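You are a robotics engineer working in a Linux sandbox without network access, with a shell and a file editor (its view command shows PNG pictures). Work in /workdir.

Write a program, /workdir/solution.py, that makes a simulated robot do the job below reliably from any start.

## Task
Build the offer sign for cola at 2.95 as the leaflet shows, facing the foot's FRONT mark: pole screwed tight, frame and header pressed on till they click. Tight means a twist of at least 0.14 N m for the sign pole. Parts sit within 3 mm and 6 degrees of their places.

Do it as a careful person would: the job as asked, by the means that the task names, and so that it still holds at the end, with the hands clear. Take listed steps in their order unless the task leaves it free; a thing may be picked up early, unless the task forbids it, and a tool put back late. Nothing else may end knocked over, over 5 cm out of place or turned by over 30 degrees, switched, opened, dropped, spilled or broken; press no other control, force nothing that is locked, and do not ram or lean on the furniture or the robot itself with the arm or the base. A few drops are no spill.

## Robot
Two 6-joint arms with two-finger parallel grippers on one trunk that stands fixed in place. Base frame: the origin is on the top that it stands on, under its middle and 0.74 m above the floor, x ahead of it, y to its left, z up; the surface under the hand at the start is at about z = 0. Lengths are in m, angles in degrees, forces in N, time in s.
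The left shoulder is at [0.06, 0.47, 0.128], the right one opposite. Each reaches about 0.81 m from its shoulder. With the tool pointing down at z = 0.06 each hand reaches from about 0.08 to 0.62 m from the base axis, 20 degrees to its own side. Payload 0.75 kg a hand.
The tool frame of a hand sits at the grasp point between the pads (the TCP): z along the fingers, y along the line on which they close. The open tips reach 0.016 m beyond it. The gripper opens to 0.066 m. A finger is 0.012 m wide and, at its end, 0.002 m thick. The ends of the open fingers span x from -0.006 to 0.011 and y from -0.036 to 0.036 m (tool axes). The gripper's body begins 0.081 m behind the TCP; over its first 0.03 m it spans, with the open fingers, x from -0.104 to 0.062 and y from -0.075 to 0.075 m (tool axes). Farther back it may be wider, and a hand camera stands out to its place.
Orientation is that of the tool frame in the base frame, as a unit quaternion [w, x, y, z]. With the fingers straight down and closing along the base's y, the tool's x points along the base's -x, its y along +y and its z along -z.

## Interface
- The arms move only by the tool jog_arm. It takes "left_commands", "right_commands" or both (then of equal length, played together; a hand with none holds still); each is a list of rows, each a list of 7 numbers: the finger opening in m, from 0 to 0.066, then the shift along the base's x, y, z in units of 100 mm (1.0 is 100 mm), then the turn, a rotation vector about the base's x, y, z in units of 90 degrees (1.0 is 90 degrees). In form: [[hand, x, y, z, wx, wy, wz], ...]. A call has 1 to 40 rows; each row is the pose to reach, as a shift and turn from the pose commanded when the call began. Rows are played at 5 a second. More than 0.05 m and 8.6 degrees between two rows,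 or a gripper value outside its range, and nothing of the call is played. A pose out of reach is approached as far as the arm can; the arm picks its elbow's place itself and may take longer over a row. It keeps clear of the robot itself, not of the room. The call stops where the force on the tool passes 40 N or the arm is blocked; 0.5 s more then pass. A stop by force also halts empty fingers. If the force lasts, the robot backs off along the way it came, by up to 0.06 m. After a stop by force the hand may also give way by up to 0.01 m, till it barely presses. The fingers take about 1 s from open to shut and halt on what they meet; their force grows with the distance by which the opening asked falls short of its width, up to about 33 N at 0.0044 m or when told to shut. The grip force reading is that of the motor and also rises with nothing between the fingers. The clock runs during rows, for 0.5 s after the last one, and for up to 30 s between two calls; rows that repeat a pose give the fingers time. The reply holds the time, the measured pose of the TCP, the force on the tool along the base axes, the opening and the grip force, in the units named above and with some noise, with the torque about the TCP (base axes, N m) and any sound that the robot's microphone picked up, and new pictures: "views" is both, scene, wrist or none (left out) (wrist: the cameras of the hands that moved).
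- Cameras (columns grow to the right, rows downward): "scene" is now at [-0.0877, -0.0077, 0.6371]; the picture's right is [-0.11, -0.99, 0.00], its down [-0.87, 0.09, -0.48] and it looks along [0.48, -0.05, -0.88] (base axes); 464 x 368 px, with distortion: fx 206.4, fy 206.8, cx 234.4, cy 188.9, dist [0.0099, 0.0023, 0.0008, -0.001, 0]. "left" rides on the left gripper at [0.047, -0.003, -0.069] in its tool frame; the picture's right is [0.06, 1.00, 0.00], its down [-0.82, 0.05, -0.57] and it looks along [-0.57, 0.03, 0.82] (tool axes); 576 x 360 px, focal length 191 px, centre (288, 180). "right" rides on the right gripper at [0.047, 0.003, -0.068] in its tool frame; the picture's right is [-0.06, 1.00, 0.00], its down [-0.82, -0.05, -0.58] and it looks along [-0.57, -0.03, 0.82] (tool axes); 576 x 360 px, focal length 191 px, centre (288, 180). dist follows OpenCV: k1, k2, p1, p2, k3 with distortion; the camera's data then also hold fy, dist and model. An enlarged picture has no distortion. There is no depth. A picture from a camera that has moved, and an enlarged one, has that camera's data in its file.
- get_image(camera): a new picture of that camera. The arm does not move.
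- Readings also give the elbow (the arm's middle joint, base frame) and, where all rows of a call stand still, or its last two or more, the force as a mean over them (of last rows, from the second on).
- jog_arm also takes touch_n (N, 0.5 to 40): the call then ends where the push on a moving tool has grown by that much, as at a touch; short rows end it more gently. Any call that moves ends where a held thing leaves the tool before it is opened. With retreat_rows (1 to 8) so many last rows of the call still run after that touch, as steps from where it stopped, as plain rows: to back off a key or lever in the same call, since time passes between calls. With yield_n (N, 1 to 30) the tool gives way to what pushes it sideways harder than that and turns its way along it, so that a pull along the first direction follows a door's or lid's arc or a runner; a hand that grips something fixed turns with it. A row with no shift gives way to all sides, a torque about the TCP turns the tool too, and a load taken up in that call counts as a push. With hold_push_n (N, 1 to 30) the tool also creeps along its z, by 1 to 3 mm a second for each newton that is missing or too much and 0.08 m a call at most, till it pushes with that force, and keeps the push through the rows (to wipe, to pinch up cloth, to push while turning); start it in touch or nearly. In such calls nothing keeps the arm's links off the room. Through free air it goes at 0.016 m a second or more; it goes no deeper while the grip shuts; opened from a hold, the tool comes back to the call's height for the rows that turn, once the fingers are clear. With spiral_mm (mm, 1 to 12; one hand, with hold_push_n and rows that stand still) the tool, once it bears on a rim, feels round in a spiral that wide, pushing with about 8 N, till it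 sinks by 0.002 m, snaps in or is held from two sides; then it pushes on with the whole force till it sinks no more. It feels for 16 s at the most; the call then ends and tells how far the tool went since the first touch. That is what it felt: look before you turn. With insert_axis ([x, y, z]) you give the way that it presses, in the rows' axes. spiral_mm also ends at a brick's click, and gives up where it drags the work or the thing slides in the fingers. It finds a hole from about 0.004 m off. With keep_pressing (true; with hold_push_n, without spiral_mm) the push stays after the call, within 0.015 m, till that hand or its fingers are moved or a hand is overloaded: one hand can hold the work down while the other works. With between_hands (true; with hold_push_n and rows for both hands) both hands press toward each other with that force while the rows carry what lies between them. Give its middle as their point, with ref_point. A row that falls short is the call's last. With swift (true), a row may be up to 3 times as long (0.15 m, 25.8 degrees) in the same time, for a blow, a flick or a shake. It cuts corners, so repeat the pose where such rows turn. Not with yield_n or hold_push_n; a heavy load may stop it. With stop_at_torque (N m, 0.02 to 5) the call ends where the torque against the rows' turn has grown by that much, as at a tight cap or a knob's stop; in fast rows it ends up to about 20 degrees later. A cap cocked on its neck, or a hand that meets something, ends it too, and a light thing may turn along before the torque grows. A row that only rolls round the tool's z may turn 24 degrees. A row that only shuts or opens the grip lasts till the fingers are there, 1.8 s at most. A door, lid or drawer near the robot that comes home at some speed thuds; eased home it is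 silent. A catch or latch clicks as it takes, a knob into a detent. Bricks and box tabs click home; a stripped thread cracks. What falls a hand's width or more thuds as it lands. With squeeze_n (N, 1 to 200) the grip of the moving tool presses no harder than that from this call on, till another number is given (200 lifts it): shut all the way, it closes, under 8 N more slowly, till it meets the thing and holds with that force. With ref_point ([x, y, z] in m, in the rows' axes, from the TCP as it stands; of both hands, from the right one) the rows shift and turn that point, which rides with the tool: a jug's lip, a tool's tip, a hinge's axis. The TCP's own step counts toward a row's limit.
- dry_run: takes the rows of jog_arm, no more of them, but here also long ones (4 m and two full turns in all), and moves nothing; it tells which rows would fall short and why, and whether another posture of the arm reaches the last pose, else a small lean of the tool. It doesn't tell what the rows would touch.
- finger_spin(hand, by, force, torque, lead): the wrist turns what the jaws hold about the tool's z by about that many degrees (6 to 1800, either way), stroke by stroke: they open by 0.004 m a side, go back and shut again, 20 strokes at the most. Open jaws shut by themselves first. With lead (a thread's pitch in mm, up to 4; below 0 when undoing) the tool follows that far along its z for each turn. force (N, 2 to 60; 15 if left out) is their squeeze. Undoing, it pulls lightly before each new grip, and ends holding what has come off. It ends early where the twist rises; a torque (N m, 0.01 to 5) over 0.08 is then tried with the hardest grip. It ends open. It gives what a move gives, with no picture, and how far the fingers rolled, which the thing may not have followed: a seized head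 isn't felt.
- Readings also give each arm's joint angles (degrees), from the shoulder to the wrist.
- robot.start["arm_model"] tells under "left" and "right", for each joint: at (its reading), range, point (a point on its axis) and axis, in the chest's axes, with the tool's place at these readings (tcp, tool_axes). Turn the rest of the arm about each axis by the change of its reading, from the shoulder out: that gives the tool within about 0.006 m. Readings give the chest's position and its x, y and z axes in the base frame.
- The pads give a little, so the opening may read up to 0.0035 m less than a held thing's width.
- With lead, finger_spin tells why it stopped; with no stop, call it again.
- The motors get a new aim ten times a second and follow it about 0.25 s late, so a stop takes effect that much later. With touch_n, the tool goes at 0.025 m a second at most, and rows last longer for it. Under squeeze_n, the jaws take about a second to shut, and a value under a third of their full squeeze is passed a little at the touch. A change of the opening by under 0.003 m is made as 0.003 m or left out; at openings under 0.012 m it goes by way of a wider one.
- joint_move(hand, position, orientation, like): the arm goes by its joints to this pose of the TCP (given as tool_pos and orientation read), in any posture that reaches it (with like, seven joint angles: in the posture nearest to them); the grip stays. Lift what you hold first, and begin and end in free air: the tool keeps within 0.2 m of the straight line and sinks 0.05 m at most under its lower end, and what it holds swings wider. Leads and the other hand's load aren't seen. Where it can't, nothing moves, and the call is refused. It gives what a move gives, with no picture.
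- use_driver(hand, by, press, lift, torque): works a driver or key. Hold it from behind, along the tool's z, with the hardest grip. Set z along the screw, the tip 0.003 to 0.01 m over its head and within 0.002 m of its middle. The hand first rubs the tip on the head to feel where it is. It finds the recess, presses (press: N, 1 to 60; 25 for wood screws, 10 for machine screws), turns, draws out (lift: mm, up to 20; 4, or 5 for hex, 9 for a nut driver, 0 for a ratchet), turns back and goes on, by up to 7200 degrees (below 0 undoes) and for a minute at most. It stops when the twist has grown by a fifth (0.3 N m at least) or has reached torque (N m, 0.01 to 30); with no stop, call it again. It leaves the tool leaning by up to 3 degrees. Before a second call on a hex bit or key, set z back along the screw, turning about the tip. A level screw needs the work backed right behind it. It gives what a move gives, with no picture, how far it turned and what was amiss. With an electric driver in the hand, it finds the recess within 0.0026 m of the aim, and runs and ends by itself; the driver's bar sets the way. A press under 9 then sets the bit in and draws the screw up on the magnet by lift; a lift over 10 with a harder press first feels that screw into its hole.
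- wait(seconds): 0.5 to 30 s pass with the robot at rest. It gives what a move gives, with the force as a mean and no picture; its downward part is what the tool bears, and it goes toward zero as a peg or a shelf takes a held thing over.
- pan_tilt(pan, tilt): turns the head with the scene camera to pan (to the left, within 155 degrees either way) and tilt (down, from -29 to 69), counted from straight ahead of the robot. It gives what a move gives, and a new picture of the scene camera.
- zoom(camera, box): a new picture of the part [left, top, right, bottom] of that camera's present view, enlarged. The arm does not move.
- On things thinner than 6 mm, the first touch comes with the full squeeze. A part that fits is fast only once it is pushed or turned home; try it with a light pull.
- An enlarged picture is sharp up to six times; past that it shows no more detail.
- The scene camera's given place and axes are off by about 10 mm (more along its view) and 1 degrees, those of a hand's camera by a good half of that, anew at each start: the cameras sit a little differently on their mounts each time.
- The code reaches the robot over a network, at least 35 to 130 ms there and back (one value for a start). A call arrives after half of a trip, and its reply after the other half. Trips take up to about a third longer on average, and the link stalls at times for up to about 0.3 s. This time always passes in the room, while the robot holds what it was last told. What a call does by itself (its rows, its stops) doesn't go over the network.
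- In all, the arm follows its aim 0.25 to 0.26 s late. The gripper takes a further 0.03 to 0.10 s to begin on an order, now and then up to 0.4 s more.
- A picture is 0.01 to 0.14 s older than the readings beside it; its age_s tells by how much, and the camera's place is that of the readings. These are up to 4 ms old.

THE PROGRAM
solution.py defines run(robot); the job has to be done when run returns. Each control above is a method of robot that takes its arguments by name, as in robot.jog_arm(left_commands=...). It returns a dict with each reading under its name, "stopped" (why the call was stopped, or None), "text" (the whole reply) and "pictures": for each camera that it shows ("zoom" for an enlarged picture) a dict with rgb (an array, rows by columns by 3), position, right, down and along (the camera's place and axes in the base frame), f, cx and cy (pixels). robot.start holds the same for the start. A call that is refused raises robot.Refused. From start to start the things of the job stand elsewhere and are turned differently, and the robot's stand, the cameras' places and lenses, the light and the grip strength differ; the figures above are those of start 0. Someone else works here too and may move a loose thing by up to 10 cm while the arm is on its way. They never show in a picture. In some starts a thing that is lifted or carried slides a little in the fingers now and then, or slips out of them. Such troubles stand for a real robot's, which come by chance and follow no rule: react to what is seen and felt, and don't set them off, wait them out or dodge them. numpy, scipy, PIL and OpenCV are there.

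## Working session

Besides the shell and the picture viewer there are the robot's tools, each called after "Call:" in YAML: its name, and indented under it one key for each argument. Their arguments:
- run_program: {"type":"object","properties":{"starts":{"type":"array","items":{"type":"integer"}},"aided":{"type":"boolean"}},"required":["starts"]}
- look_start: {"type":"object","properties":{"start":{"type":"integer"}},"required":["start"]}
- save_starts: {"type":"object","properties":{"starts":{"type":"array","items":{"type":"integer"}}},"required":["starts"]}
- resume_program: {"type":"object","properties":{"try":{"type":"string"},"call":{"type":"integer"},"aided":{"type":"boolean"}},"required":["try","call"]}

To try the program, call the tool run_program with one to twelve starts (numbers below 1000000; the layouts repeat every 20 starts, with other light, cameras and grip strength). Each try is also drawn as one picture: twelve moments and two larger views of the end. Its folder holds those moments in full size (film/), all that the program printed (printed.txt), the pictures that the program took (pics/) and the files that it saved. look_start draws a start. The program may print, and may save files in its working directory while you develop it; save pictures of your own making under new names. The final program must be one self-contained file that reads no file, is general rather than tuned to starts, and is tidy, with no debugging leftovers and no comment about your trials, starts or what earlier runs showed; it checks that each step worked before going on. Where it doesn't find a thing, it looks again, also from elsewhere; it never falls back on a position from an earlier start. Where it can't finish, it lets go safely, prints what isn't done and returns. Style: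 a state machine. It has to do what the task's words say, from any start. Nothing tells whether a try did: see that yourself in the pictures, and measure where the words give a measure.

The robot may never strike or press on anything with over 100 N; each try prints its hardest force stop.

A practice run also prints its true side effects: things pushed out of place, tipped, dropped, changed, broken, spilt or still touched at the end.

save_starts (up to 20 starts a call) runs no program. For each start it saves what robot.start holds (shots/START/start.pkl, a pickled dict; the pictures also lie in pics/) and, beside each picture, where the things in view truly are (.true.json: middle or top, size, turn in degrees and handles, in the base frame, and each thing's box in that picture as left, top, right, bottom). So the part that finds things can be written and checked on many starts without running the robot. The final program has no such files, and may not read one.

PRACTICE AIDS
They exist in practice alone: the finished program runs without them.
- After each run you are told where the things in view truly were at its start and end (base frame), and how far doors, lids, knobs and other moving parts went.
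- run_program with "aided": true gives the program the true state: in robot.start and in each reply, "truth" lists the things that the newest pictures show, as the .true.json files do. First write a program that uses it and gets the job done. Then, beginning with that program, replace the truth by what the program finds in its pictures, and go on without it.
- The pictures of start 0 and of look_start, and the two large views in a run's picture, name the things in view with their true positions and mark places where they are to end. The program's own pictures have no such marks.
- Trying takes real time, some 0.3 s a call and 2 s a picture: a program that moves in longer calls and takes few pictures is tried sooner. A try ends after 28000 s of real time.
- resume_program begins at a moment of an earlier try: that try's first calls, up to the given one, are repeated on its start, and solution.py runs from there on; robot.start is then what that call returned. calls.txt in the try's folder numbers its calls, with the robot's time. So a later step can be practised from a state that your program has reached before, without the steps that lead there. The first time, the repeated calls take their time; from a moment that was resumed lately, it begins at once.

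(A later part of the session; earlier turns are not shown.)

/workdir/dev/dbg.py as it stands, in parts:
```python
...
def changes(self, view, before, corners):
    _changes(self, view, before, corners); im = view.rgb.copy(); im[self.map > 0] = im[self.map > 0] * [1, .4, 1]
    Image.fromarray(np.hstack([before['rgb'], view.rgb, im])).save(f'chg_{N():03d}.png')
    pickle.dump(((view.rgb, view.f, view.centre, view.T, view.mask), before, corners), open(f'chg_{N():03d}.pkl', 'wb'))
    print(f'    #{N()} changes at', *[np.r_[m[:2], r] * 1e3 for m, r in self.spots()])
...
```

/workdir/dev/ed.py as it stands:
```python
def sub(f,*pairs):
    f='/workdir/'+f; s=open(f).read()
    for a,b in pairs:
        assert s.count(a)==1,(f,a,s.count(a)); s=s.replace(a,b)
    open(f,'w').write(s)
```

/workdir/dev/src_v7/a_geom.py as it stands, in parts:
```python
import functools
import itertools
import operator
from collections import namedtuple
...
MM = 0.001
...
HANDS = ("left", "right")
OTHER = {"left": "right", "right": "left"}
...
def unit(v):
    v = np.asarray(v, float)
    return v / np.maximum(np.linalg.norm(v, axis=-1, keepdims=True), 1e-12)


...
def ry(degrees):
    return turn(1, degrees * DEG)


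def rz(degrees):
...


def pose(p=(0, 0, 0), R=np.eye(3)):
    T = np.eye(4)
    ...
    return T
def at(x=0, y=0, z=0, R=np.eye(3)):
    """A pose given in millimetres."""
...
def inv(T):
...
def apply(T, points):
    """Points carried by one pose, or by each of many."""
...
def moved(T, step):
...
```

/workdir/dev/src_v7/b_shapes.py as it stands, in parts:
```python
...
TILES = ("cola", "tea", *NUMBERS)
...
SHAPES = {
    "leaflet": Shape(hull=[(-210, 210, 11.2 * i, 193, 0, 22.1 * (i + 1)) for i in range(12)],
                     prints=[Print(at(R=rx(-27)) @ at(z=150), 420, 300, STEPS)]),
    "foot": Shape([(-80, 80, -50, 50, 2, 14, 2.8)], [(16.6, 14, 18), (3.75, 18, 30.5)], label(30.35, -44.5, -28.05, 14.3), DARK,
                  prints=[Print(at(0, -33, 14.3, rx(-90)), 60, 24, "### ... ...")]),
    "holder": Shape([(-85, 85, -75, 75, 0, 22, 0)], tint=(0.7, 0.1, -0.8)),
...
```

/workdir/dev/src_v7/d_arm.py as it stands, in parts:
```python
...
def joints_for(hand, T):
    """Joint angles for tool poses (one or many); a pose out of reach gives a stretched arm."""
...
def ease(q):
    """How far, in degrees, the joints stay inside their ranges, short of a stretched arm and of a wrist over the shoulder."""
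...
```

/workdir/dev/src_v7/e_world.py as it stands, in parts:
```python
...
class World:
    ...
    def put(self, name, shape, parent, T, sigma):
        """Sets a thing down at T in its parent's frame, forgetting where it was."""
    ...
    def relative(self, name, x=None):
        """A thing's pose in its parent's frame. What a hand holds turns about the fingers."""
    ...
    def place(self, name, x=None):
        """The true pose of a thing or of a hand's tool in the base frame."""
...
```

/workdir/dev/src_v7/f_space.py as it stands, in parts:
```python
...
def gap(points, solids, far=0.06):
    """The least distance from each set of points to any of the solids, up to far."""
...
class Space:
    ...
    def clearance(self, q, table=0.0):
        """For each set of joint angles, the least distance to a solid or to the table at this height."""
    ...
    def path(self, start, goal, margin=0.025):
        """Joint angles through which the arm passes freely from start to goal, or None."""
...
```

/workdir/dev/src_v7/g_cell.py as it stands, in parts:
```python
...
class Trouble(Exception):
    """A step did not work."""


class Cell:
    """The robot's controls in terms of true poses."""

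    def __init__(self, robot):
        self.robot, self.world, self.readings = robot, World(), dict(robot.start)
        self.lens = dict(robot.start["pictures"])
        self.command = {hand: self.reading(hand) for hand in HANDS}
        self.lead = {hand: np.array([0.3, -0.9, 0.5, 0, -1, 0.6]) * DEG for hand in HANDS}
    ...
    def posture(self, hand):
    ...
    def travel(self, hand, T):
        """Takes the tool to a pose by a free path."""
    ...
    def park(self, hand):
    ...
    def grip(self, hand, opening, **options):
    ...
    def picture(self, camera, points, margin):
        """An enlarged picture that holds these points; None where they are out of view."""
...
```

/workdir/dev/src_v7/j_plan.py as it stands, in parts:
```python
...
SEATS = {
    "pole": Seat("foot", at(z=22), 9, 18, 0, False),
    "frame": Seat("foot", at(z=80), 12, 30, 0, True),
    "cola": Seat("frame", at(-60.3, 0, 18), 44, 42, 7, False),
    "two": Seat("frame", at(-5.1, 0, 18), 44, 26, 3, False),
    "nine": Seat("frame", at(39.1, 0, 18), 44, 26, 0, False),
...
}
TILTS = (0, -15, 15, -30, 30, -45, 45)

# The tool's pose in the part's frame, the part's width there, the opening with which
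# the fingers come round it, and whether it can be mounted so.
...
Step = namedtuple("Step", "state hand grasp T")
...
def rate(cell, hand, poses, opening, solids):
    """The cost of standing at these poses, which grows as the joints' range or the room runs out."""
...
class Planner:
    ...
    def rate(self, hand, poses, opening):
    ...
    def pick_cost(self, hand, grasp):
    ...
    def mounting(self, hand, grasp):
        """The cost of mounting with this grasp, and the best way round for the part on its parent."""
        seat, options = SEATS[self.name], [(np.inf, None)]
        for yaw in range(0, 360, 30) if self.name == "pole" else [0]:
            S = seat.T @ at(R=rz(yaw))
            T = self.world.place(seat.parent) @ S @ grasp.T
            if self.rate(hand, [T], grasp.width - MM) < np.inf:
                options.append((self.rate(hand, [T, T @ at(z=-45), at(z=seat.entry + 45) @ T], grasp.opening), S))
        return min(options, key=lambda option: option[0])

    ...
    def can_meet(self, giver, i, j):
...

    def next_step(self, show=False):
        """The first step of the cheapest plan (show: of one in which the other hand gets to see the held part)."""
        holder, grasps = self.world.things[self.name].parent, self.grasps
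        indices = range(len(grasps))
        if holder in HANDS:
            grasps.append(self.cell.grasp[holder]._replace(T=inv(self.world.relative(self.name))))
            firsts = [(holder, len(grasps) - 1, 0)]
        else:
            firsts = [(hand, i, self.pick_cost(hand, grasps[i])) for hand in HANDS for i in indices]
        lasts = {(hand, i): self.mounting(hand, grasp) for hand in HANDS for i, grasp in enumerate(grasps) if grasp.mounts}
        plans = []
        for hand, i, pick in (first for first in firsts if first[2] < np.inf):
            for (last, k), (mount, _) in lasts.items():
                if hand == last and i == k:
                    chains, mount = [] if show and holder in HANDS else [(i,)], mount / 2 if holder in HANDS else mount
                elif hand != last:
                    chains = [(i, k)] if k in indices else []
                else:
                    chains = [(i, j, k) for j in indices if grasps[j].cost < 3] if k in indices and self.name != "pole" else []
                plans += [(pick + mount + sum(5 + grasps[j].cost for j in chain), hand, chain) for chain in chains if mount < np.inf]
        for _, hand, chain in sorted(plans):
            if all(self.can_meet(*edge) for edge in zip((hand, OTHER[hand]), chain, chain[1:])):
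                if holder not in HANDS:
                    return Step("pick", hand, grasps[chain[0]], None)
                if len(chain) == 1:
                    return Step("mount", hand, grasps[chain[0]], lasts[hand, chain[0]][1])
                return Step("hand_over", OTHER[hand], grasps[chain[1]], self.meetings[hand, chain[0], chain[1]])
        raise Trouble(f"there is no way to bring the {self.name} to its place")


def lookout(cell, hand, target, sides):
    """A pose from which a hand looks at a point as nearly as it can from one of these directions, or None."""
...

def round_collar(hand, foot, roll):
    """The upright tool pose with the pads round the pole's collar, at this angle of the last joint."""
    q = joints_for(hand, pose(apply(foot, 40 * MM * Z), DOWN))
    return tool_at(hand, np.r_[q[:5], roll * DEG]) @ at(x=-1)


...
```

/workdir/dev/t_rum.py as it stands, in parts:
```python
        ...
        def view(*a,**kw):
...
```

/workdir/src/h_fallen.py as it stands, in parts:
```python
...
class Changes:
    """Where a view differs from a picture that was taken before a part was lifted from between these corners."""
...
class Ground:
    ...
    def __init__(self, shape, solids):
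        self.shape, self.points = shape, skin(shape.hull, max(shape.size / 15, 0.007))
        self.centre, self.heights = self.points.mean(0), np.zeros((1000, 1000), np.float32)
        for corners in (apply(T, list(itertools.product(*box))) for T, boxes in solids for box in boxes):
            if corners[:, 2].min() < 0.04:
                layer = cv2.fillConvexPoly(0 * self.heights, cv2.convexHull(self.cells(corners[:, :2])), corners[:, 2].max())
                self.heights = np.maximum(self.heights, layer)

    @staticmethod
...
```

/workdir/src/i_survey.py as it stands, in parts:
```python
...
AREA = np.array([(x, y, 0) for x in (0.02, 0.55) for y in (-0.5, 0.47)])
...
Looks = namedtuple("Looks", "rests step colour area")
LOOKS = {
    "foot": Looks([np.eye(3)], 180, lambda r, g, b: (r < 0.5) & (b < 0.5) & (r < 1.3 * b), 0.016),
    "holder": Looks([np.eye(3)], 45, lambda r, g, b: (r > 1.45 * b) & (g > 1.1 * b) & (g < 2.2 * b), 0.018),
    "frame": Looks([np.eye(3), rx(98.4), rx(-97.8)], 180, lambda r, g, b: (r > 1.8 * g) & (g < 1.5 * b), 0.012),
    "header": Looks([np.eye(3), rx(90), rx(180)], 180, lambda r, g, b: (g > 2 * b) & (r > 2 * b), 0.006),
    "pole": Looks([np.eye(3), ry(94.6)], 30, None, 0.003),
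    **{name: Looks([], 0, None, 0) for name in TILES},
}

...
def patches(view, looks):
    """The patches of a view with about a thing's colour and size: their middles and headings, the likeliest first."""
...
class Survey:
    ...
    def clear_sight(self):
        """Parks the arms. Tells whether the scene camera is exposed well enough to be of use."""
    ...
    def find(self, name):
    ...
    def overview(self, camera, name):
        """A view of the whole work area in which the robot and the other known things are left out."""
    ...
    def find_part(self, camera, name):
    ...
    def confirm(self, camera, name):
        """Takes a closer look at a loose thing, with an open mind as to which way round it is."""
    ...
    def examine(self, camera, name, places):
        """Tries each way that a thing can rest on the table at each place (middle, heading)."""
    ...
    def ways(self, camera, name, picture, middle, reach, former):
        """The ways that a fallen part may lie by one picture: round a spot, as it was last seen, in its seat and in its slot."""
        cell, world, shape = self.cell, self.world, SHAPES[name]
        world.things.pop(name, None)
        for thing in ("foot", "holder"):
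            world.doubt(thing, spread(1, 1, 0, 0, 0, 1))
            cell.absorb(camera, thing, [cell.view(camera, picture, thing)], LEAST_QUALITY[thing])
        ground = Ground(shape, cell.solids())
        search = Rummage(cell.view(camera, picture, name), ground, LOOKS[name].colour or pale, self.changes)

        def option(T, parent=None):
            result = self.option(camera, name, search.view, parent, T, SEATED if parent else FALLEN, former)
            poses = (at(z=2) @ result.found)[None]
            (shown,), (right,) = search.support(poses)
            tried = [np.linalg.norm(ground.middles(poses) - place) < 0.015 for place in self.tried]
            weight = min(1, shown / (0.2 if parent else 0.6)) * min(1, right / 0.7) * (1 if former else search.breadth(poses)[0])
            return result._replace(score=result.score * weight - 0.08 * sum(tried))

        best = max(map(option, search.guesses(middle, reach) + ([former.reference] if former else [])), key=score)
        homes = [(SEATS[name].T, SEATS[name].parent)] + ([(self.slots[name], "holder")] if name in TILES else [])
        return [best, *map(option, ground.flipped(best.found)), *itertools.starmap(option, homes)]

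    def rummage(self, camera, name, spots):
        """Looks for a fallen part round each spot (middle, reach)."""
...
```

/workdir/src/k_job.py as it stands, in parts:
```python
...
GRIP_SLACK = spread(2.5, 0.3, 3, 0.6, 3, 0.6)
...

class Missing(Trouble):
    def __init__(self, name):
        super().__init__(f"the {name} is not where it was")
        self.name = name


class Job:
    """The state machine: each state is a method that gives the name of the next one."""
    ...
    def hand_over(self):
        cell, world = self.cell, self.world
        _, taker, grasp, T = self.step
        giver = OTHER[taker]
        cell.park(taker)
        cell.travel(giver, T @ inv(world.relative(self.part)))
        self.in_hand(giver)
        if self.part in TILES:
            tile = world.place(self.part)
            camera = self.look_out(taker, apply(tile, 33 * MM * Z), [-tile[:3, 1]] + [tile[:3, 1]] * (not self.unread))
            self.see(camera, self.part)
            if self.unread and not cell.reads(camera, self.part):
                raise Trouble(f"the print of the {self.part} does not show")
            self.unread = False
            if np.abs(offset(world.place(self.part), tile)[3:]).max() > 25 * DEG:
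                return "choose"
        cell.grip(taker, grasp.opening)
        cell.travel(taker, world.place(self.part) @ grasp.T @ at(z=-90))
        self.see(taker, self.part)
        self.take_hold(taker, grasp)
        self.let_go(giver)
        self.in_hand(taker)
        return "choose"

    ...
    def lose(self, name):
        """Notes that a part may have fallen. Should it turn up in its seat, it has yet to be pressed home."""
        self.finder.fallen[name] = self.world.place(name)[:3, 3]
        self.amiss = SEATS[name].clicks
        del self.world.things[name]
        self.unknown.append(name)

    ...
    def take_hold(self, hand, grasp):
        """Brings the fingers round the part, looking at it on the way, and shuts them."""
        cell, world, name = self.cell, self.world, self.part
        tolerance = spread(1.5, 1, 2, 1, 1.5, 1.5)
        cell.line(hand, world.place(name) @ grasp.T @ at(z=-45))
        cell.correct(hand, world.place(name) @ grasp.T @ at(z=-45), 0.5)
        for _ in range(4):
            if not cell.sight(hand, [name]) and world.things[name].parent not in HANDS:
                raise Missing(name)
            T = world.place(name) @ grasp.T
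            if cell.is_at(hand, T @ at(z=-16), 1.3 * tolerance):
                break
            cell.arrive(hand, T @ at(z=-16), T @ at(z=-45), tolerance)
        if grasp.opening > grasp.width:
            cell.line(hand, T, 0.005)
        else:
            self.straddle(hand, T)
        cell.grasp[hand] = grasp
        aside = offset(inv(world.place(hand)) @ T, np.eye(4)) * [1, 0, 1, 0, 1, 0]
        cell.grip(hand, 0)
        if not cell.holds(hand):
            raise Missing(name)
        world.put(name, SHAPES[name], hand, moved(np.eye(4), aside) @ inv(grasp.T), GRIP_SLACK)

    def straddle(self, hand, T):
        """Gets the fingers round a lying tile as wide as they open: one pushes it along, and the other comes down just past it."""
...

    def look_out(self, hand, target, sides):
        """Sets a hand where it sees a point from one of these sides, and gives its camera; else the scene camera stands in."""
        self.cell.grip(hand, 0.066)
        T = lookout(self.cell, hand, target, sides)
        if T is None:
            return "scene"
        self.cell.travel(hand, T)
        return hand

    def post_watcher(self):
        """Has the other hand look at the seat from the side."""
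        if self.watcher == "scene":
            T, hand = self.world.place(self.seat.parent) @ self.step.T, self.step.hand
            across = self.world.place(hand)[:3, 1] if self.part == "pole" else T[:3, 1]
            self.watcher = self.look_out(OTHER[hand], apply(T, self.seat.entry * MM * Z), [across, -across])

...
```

View /workdir/pics/m.png

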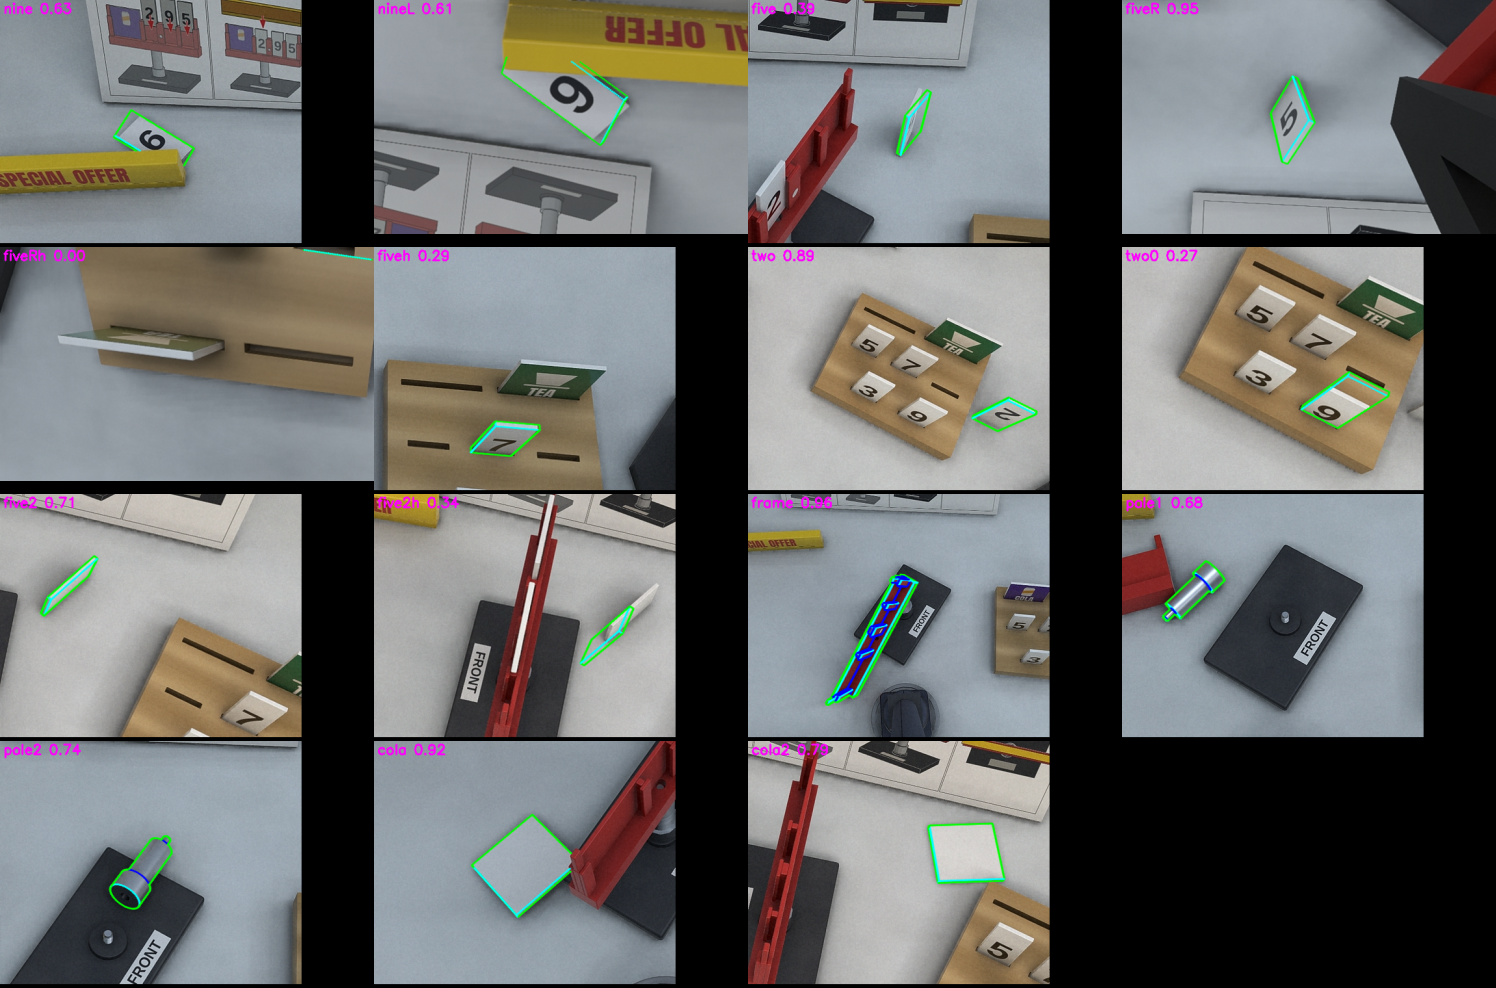

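```bash
cd /workdir && sed -n 68,150p src/i_survey.py
```

```text
    return fit.quality + (2 * np.minimum(np.abs(wide_tiles(view, fit.T)), 0.1).sum() if name == "holder" else 0)


# One way that a thing may lie: the pose that a view shows, and the pose on a parent, with its spread, to start from.
Option = namedtuple("Option", "score found view parent T sigma")
score = operator.attrgetter("score")


class Survey:
    """Finds things anew, wherever they lie. Of a part that may have fallen it keeps the last known place."""

    def __init__(self, cell):
        self.cell, self.world, self.fallen, self.slots = cell, cell.world, {}, {}
        self.before, self.changes, self.tried = None, None, []

    def clear_sight(self):
        """Parks the arms. Tells whether the scene camera is exposed well enough to be of use."""
        for hand in HANDS:
            self.cell.park(hand)
        return 25 < np.median(self.cell.lens["scene"]["rgb"]) < 235

    def remember(self, name):
        """Keeps a picture of the table from before a part is lifted."""
        if name not in self.fallen and self.clear_sight():
            self.before = self.cell.picture("scene", AREA, 1), apply(self.world.place(name), SHAPES[name].corners)

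    def lookouts(self):
        """Takes up one point of view after the other and gives its camera."""
        if self.clear_sight():
            yield "scene"
            for pan in () if self.before else (25, -25, 0):
                self.cell.turn_head(pan)
                yield "scene"
        for hand, side in zip(HANDS, (1, -1)):
            if not self.world.carried(hand):
                self.cell.grip(hand, 0.066)
                for x, y, z, tilt in HAND_LOOKOUTS:
                    self.cell.travel(hand, at(x, side * y, z, ry(-tilt) @ DOWN))
                    yield hand
                self.cell.park(hand)

    def find(self, name):
        search = {"leaflet": self.find_leaflet, "tiles": self.read_tiles}.get(name, lambda camera: self.find_part(camera, name))
        return any(search(camera) for camera in self.lookouts())

    def find_leaflet(self, camera):
        view = self.cell.view(camera, self.cell.picture(camera, np.vstack([AREA, AREA + [0.2, 0, 0.3]]), 0), "leaflet")
        design = SHAPES["leaflet"].prints[0]
        best = np.array([450, 0, -90])
        for reach, count in (((250, 450, 30), 30000), ((20, 20, 8), 2000), ((6, 6, 3), 2000)):
            tries = best + RANDOM.uniform(-1, 1, (count, 3)) * reach
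            scores = np.concatenate([view.likeness(design, [at(x, y, 0, rz(yaw)) for x, y, yaw in part])
                                     for part in np.split(tries, count // 2000)])
            best = tries[scores.argmax()]
        if scores.max() > 0.6:
            self.world.put("leaflet", SHAPES["leaflet"], None, at(*best[:2], 0, rz(best[2])), spread(10, 10, 1, 1, 1, 2))
        return scores.max() > 0.6

    def overview(self, camera, name):
        """A view of the whole work area in which the robot and the other known things are left out."""
        view = self.cell.view(camera, self.cell.picture(camera, AREA, 0), name, alone=True)
        arms = [solid for hand in HANDS if hand != camera for solid in self.cell.arm(hand)]
        for T, boxes in self.cell.solids(without=[name]) + arms:
            for box in boxes + np.array([-4, 4]) * MM:
                corners = apply(T, list(itertools.product(*box)))
                if view.project(corners)[1].min() > 0.05:
                    view.cover(corners)
        return view

    def find_part(self, camera, name):
        if name not in self.fallen:
            return self.examine(camera, name, patches(self.overview(camera, name), LOOKS[name])[:4])
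        if camera == "scene" and self.before:
            self.changes = Changes(self.cell.view(camera, self.cell.picture(camera, AREA, 1), name), *self.before)
        if self.changes:
            spots = [(middle, 0.02 + abs(reach - SHAPES[name].size / 2)) for middle, reach in self.changes.spots()]
        else:
            spots = [(middle, 0.02 + SHAPES[name].size / 4) for middle, _ in patches(self.overview(camera, name), LOOKS[name])[:4]]
        spots += [(self.fallen[name] * [1, 1, 0], 0.08)] + [(self.world.place(thing)[:3, 3], 0.11) for thing in ("foot", "holder")]
        return self.rummage(camera, name, sorted(spots, key=lambda spot: spot[1] + np.linalg.norm(spot[0] - self.fallen[name]) / 3))

    def confirm(self, camera, name):
        """Takes a closer look at a loose thing, with an open mind as to which way round it is."""
```

```bash
cd /workdir && export OMP_NUM_THREADS=1 OPENBLAS_NUM_THREADS=1 && python3 - <<'E'
import sys; sys.path.insert(0,'dev')
from ed import sub
sub('src/a_geom.py',('import functools\n','import functools\nimport heapq\n'))
sub('src/g_cell.py',('''    """A step did not work."""
''','''    """A step did not work."""


class Missing(Trouble):
    """A thing has to be looked for again."""

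    def __init__(self, name, why="is not where it was"):
        super().__init__(f"the {name} {why}")
        self.name = name
'''))
sub('src/h_fallen.py',('''                self.heights = np.maximum(self.heights, layer)
''','''                core = cv2.erode(layer, np.ones((5, 5)))
                self.heights = np.maximum(self.heights, core if core.any() else layer)
'''))
s=open('src/i_survey.py').read()
a=s.index('    def find_part('); b=s.index('    def confirm(')
s=s[:a]+'''    def find_part(self, camera, name):
        return self.examine(camera, name, patches(self.overview(camera, name), LOOKS[name])[:4])

    def spots(self, name):
        """Where a fallen part may be (middle, reach), the likeliest first."""
        size, seat, last = SHAPES[name].size, SEATS[name], self.fallen[name]
        spots = [(middle, 0.02 + abs(radius - size / 2)) for middle, radius in self.changes.spots() if radius > 0.3 * size] if self.changes else []
        spots += [(last * [1, 1, 0], 0.08), (apply(self.world.place(seat.parent) @ seat.T, SHAPES[name].corners.mean(0)), 0.04)]
        spots += [(self.world.place(thing)[:3, 3], 0.11) for thing in ("foot", "holder")]
        return sorted(spots, key=lambda spot: spot[1] + np.linalg.norm((spot[0] - last)[:2]) / 4)

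    def find_fallen(self, name):
        """Searches each spot with the scene camera and then, or at once where that has misled, with each hand's from the side."""
        cell = self.cell
        if self.clear_sight() and self.before:
            self.changes = Changes(cell.view("scene", cell.picture("scene", AREA, 1), name), *self.before)
            if len(self.tried) % 2 == 0 and self.rummage("scene", name, self.spots(name)):
                return True
        for middle, reach in self.spots(name):
            left = unit(np.cross(Z, middle - cell.nominal["scene"][:3, 3]))
            for hand, side in list(zip(HANDS, (left, -left)))[::1 if middle[1] > 0 else -1]:
                cell.park(OTHER[hand])
                if look_out(cell, hand, middle, [unit(side + Z)], 1000 * SHAPES[name].size + 110) == hand and self.rummage(hand, name, [(middle, reach)]):
                    return True
        return False

    def lose(self, name):
        """Forgets where a part is, but for the last known place, and notes that place if it was sought there in vain."""
        middle = apply(self.world.place(name), SHAPES[name].corners.mean(0))
        self.tried = self.tried + [middle] if name in self.fallen else []
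        self.fallen.setdefault(name, middle)
        del self.world.things[name]

'''+s[b:]
open('src/i_survey.py','w').write(s)
sub('src/i_survey.py',
('''    def find(self, name):
''','''    def find(self, name):
        if name in self.fallen:
            return self.find_fallen(name)
'''),
('''    **{name: Looks([], 0, None, 0) for name in TILES},
''',''),
('LOOKS[name].colour or pale','name in LOOKS and LOOKS[name].colour or pale'),
("self.before = self.cell.picture(\"scene\", AREA, 1), apply(self.world.place(name), SHAPES[name].corners)","self.before = self.cell.picture(\"scene\", AREA, 1), apply(self.world.place(name), SHAPES[name].corners)"))
s=open('src/j_plan.py').read()
a=s.index('    def next_step('); b=s.index('def round_collar')
s=s[:a]+'''    def cheapest(self, firsts, mounts, takes):
        """The cheapest chain of holds (hand, grasp number) from a first one, by hand-overs to those of takes, to one that mounts."""
        least = {hand: min(HAND_OVER + self.grasps[i].cost + mounts[hand, i] for i in takes) for hand in HANDS}
        queue, reached = [], set()

        def add(cost, chain):
            hand, i = chain[-1]
            cost += HAND_OVER + self.grasps[i].cost
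            heapq.heappush(queue, (cost + min(least[OTHER[hand]], HAND_OVER + least[hand]), cost, chain, False))
            heapq.heappush(queue, (cost + mounts[hand, i], cost, chain, True))

        for hold, cost in firsts.items():
            add(cost, [hold])
        while queue[0][0] < np.inf:
            _, cost, chain, done = heapq.heappop(queue)
            if (done or chain[-1] not in reached) and (len(chain) == 1 or self.can_meet(*chain[-2], chain[-1][1])):
                if done:
                    return chain
                reached.add(chain[-1])
                for i in takes:
                    add(cost, chain + [(OTHER[chain[-1][0]], i)])
        raise Missing(self.name, "cannot be brought to its place from where it is")

    def next_step(self, show=False):
        """The first step of the cheapest plan (show: of one in which the other hand gets to see the held part)."""
        holder, grasps = self.world.things[self.name].parent, self.grasps
        takes = [i for i, grasp in enumerate(grasps) if grasp.opening > grasp.width]
        if holder in HANDS:
            grasps.append(self.cell.grasp[holder]._replace(T=inv(self.world.relative(self.name))))
        holds, held = list(itertools.product(HANDS, range(len(grasps)))), (holder, len(grasps) - 1)
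        mounts = {(hand, i): self.mounting(hand, grasps[i])[0] for hand, i in holds}
        if holder in HANDS:
            firsts, mounts[held] = {held: 0}, np.inf if show else mounts[held] / 2
        else:
            firsts = {(hand, i): self.pick_cost(hand, grasps[i]) for hand, i in holds}
        (hand, i), *rest = self.cheapest(firsts, mounts, takes)
        if holder not in HANDS:
            return Step("pick", hand, grasps[i], None)
        if not rest:
            return Step("mount", hand, grasps[i], self.mounting(hand, grasps[i])[1])
        return Step("hand_over", OTHER[hand], grasps[rest[0][1]], self.meetings[hand, i, rest[0][1]])


def look_out(cell, hand, target, sides, distance=130):
    """Sets a hand where it sees a point as nearly as it can from one of these sides, and gives its camera; else the scene camera stands in."""
    cell.grip(hand, 0.066)
    space = cell.space(hand)
    T = np.array([pose(target, rz(heading) @ ry(90 + dip) @ rz(roll)) @ at(z=-back)
                  for heading in range(0, 360, 10) for dip in (20, 35, 50) for roll in (0, 180) for back in (distance, distance + 50)])
    q, sights = joints_for(hand, T), apply(T, [[0.047, 0, -0.069]]) - target
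    order = np.argsort(np.maximum(30 - ease(q), 0) / 100 - (np.array(sides) @ unit(sights[:, 0]).T).max(0))
    clear = (i for i in order if ease(q[i]) > 12 and space.clearance(q[i])[0] > 0.045
             and gap(target + np.linspace(0.45, 1, 10)[:, None] * sights[i], space.solids) > 0.02)
    for i in itertools.islice(clear, 0, 30, 5):
        if space.path(cell.posture(hand), q[i]) is not None:
            cell.travel(hand, T[i])
            return hand
    return "scene"


'''+s[b:]
open('src/j_plan.py','w').write(s)
sub('src/j_plan.py',
('TILTS = (0, -15, 15, -30, 30, -45, 45)\n','TILTS = (0, -15, 15, -30, 30, -45, 45)\nHAND_OVER = 5\n'),
('''            if self.rate(hand, [T], grasp.width - MM) < np.inf:''','''            if grasp.mounts and self.rate(hand, [T], grasp.width - MM) < np.inf:'''),
('''        while queue[0][0] < np.inf:''','''        while queue and queue[0][0] < np.inf:'''))
sub('src/k_job.py',
('''class Missing(Trouble):
    def __init__(self, name):
        super().__init__(f"the {name} is not where it was")
        self.name = name


''',''),
('''    def look_out(self, hand, target, sides):
        """Sets a hand where it sees a point from one of these sides, and gives its camera; else the scene camera stands in."""
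        self.cell.grip(hand, 0.066)
        T = lookout(self.cell, hand, target, sides)
        if T is None:
            return "scene"
        self.cell.travel(hand, T)
        return hand

''',''),
('self.look_out(taker,','look_out(cell, taker,'),
('self.look_out(OTHER[hand],','look_out(self.cell, OTHER[hand],'),
('''        self.finder.fallen[name] = self.world.place(name)[:3, 3]
        self.amiss = SEATS[name].clicks
        del self.world.things[name]
''','''        self.finder.lose(name)
        self.amiss = SEATS[name].clicks
'''),
('''        world.put(name, SHAPES[name], hand, moved(np.eye(4), aside) @ inv(grasp.T), GRIP_SLACK)
''','''        world.put(name, SHAPES[name], hand, moved(np.eye(4), aside) @ inv(grasp.T), GRIP_SLACK)
        self.finder.fallen.pop(name, None)
'''))
E
cat dev/t_plan.py; python3 dev/t_rum.py nine nineL cola pole2 frame
```

```text
exec(open('/workdir/dev/t_survey.py').read().replace("if __name__=='__main__':","if 0:"))
def desc(g):
    p=apply(g.T,[.002,0,.008])*1e3; z=g.T[:3,2]; return f"{p[0]:.0f},{p[1]:.0f},{p[2]:.0f}/{np.arccos(-z[2])/DEG:.0f}"
def be(c,hand,T,path=True):
    q=joints_for(hand,T); ok=not path or c.space(hand).path(c.posture(hand),q) is not None
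    c.world.joints[hand]=q-c.world.x[c.world.zero[hand]]; return '' if ok else ' NOPATH'
for i in map(int,sys.argv[1:]):
    c=restored(i); w=c.world; print('==',i,end=' ')
    for name,seat in SEATS.items():
        t0=time.time(); out=[]
        try:
            while True:
                P=Planner(c,name); s=P.next_step(); o=OTHER[s.hand]
                if s.state!='hand_over': out.append(be(c,o,PARKED[o]))
                c.readings[s.hand+'_width']=s.grasp.opening
                if s.state=='mount':
                    c.readings[s.hand+'_width']=s.grasp.width; c.readings[o+'_width']=.066
                    T=w.place(seat.parent)@s.T@s.grasp.T
                    out.append('M q3=%.0f e%.0f'%(joints_for(s.hand,T)[2]/DEG,ease(joints_for(s.hand,T)))+be(c,s.hand,at(z=seat.entry+40)@T))
                    L=lookout(c,o,apply(w.place(seat.parent)@s.T,seat.entry*MM*Z),[T[:3,1],-T[:3,1]])
                    out.append('NOLOOK' if L is None else 'L%.0f'%(np.arccos(abs(L[:3,2]@T[:3,1]))/DEG)+be(c,o,L))
                    be(c,s.hand,T@at(z=-45),False); c.readings[s.hand+'_width']=s.grasp.width+.02; break
                out.append(f'{s.state} {s.hand[0]} {desc(s.grasp)}')
                if s.state=='hand_over': out.append(be(c,s.hand,PARKED[s.hand])+be(c,o,s.T@inv(w.relative(name))))
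                G=w.place(name)@s.grasp.T; out.append(be(c,s.hand,G@at(z=-90)))
                be(c,s.hand,at(z=50)@G if s.state=='pick' else G,False); c.readings[s.hand+'_width']=s.grasp.width
                if s.state=='hand_over': be(c,o,w.place(o)@at(z=-45),False); c.readings[o+'_width']=c.grasp[o].width+.02
                c.grasp[s.hand]=s.grasp; w.put(name,SHAPES[name],s.hand,inv(s.grasp.T),spread(1,1,1,1,1,1))
        except Trouble as e: out.append('FAILED')
        w.put(name,SHAPES[name],seat.parent,seat.T,spread(1,1,1,1,1,1))
        print(name,' '.join(filter(None,out)).replace('hand_over','HO').replace('pick ',''),end='; ' if name!='header' else '\n',flush=True)
nine best 0.65 None mid [371. 155.  14.] z [0.47 0.81 0.35] y [ 0.12  0.34 -0.93] truth (377, 157, 2) all [0.65 0.1  0.08 0.12 0.04 0.   0.  ] 4s
nineL best 0.65 None mid [375. 155.  17.] z [-0.41 -0.84 -0.35] y [ 0.1   0.34 -0.93] truth (377, 157, 2) all [0.58 0.65 0.38 0.52 0.47 0.   0.  ] 4s
cola best 0.92 None mid [162. 103.  10.] z [ 0.77  0.6  -0.2 ] y [0.12 0.16 0.98] truth (161, 104, 10) all [0.87 0.92 0.91 0.92 0.91 0.82 0.83 0.82 0.83 0.   0.  ] 7s
pole2 best 0.74 None mid [254. -59.  24.] z [ 0.8  -0.58 -0.13] y [-0.59 -0.81 -0.01] truth (244, -49, 26) all [0.73 0.74 0.33 0.74 0.33 0.13] 6s
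frame best 0.95 None mid [107.  41.  93.] z [-0.4   0.31  0.86] y [ 0.61  0.79 -0.  ] truth (107, 43, 89) all [0.95 0.93 0.03 0.49 0.49 0.26] 9s
```

```bash
cd /workdir; ls; wc -l src/*; ls dev runs | head -150
```

```text
dev
pics
runs
shots
solution.py
src
start0
    93 src/a_geom.py
   223 src/b_shapes.py
   222 src/c_vision.py
    45 src/d_arm.py
   100 src/e_world.py
   115 src/f_space.py
   306 src/g_cell.py
   129 src/h_fallen.py
   263 src/i_survey.py
   236 src/j_plan.py
   370 src/k_job.py
  2102 total
dev:
base.py
bench.py
dbg.py
dsum.sh
e1.py
e2.py
e3.py
e4.py
e5.py
e6.py
ed.py
err_005_start0.pkl
err_005_start11.pkl
err_005_start3.pkl
fits.py
found_0.pkl
found_1.pkl
found_10.pkl
found_11.pkl
found_12.pkl
found_13.pkl
found_14.pkl
found_15.pkl
found_16.pkl
found_17.pkl
found_18.pkl
found_19.pkl
found_2.pkl
found_3.pkl
found_4.pkl
found_5.pkl
found_6.pkl
found_7.pkl
found_8.pkl
found_9.pkl
g1.py
g10.py
g11.py
g2.py
g3.py
g4.py
g5.py
g6.py
g7.py
g8.py
g9.py
geo.py
k1.py
k2.py
kin0.py
lib.py
log.sh
mk.py
mont.py
off.py
p1.py
p2.py
p3.py
p4.py
p5.py
p6.py
p7.py
p8.py
p9.py
q1.py
qstat.py
rum.py
s1.py
src_v1
src_v2
src_v3
src_v4
src_v5
src_v6
src_v7
sum.py
sv
sv.py
svsum.py
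t_fall.py
t_head.py
t_head2.py
t_plan.py
t_pole.py
t_refit.py
t_rum.py
t_survey.py
t_tint.py
tmp_rect.pkl
vis0.py
vis1.py
x_creep.py
x_drop.py
x_straddle.py

runs:
010_start13
011_start13
012_start13
013_start13
014_start13
015_start13
016_start13
017_start13
018_start0
018_start1
018_start2
018_start3
018_start4
018_start5
018_start6
018_start7
018_start8
018_start9
020_start6
021_start13
022_start13
023_start0
023_start13
024_start22
024_start26
024_start29
024_start30
024_start35
024_start36
025_start22
026_start22
027_start22
028_start21
028_start29
028_start30
028_start36
029_start43
029_start44
029_start45
029_start47
029_start48
029_start51
031_start47
032_start44
032_start47
032_start51
033_start100
033_start102
033_start106
033_start112
033_start114
033_start117
033_start118
```

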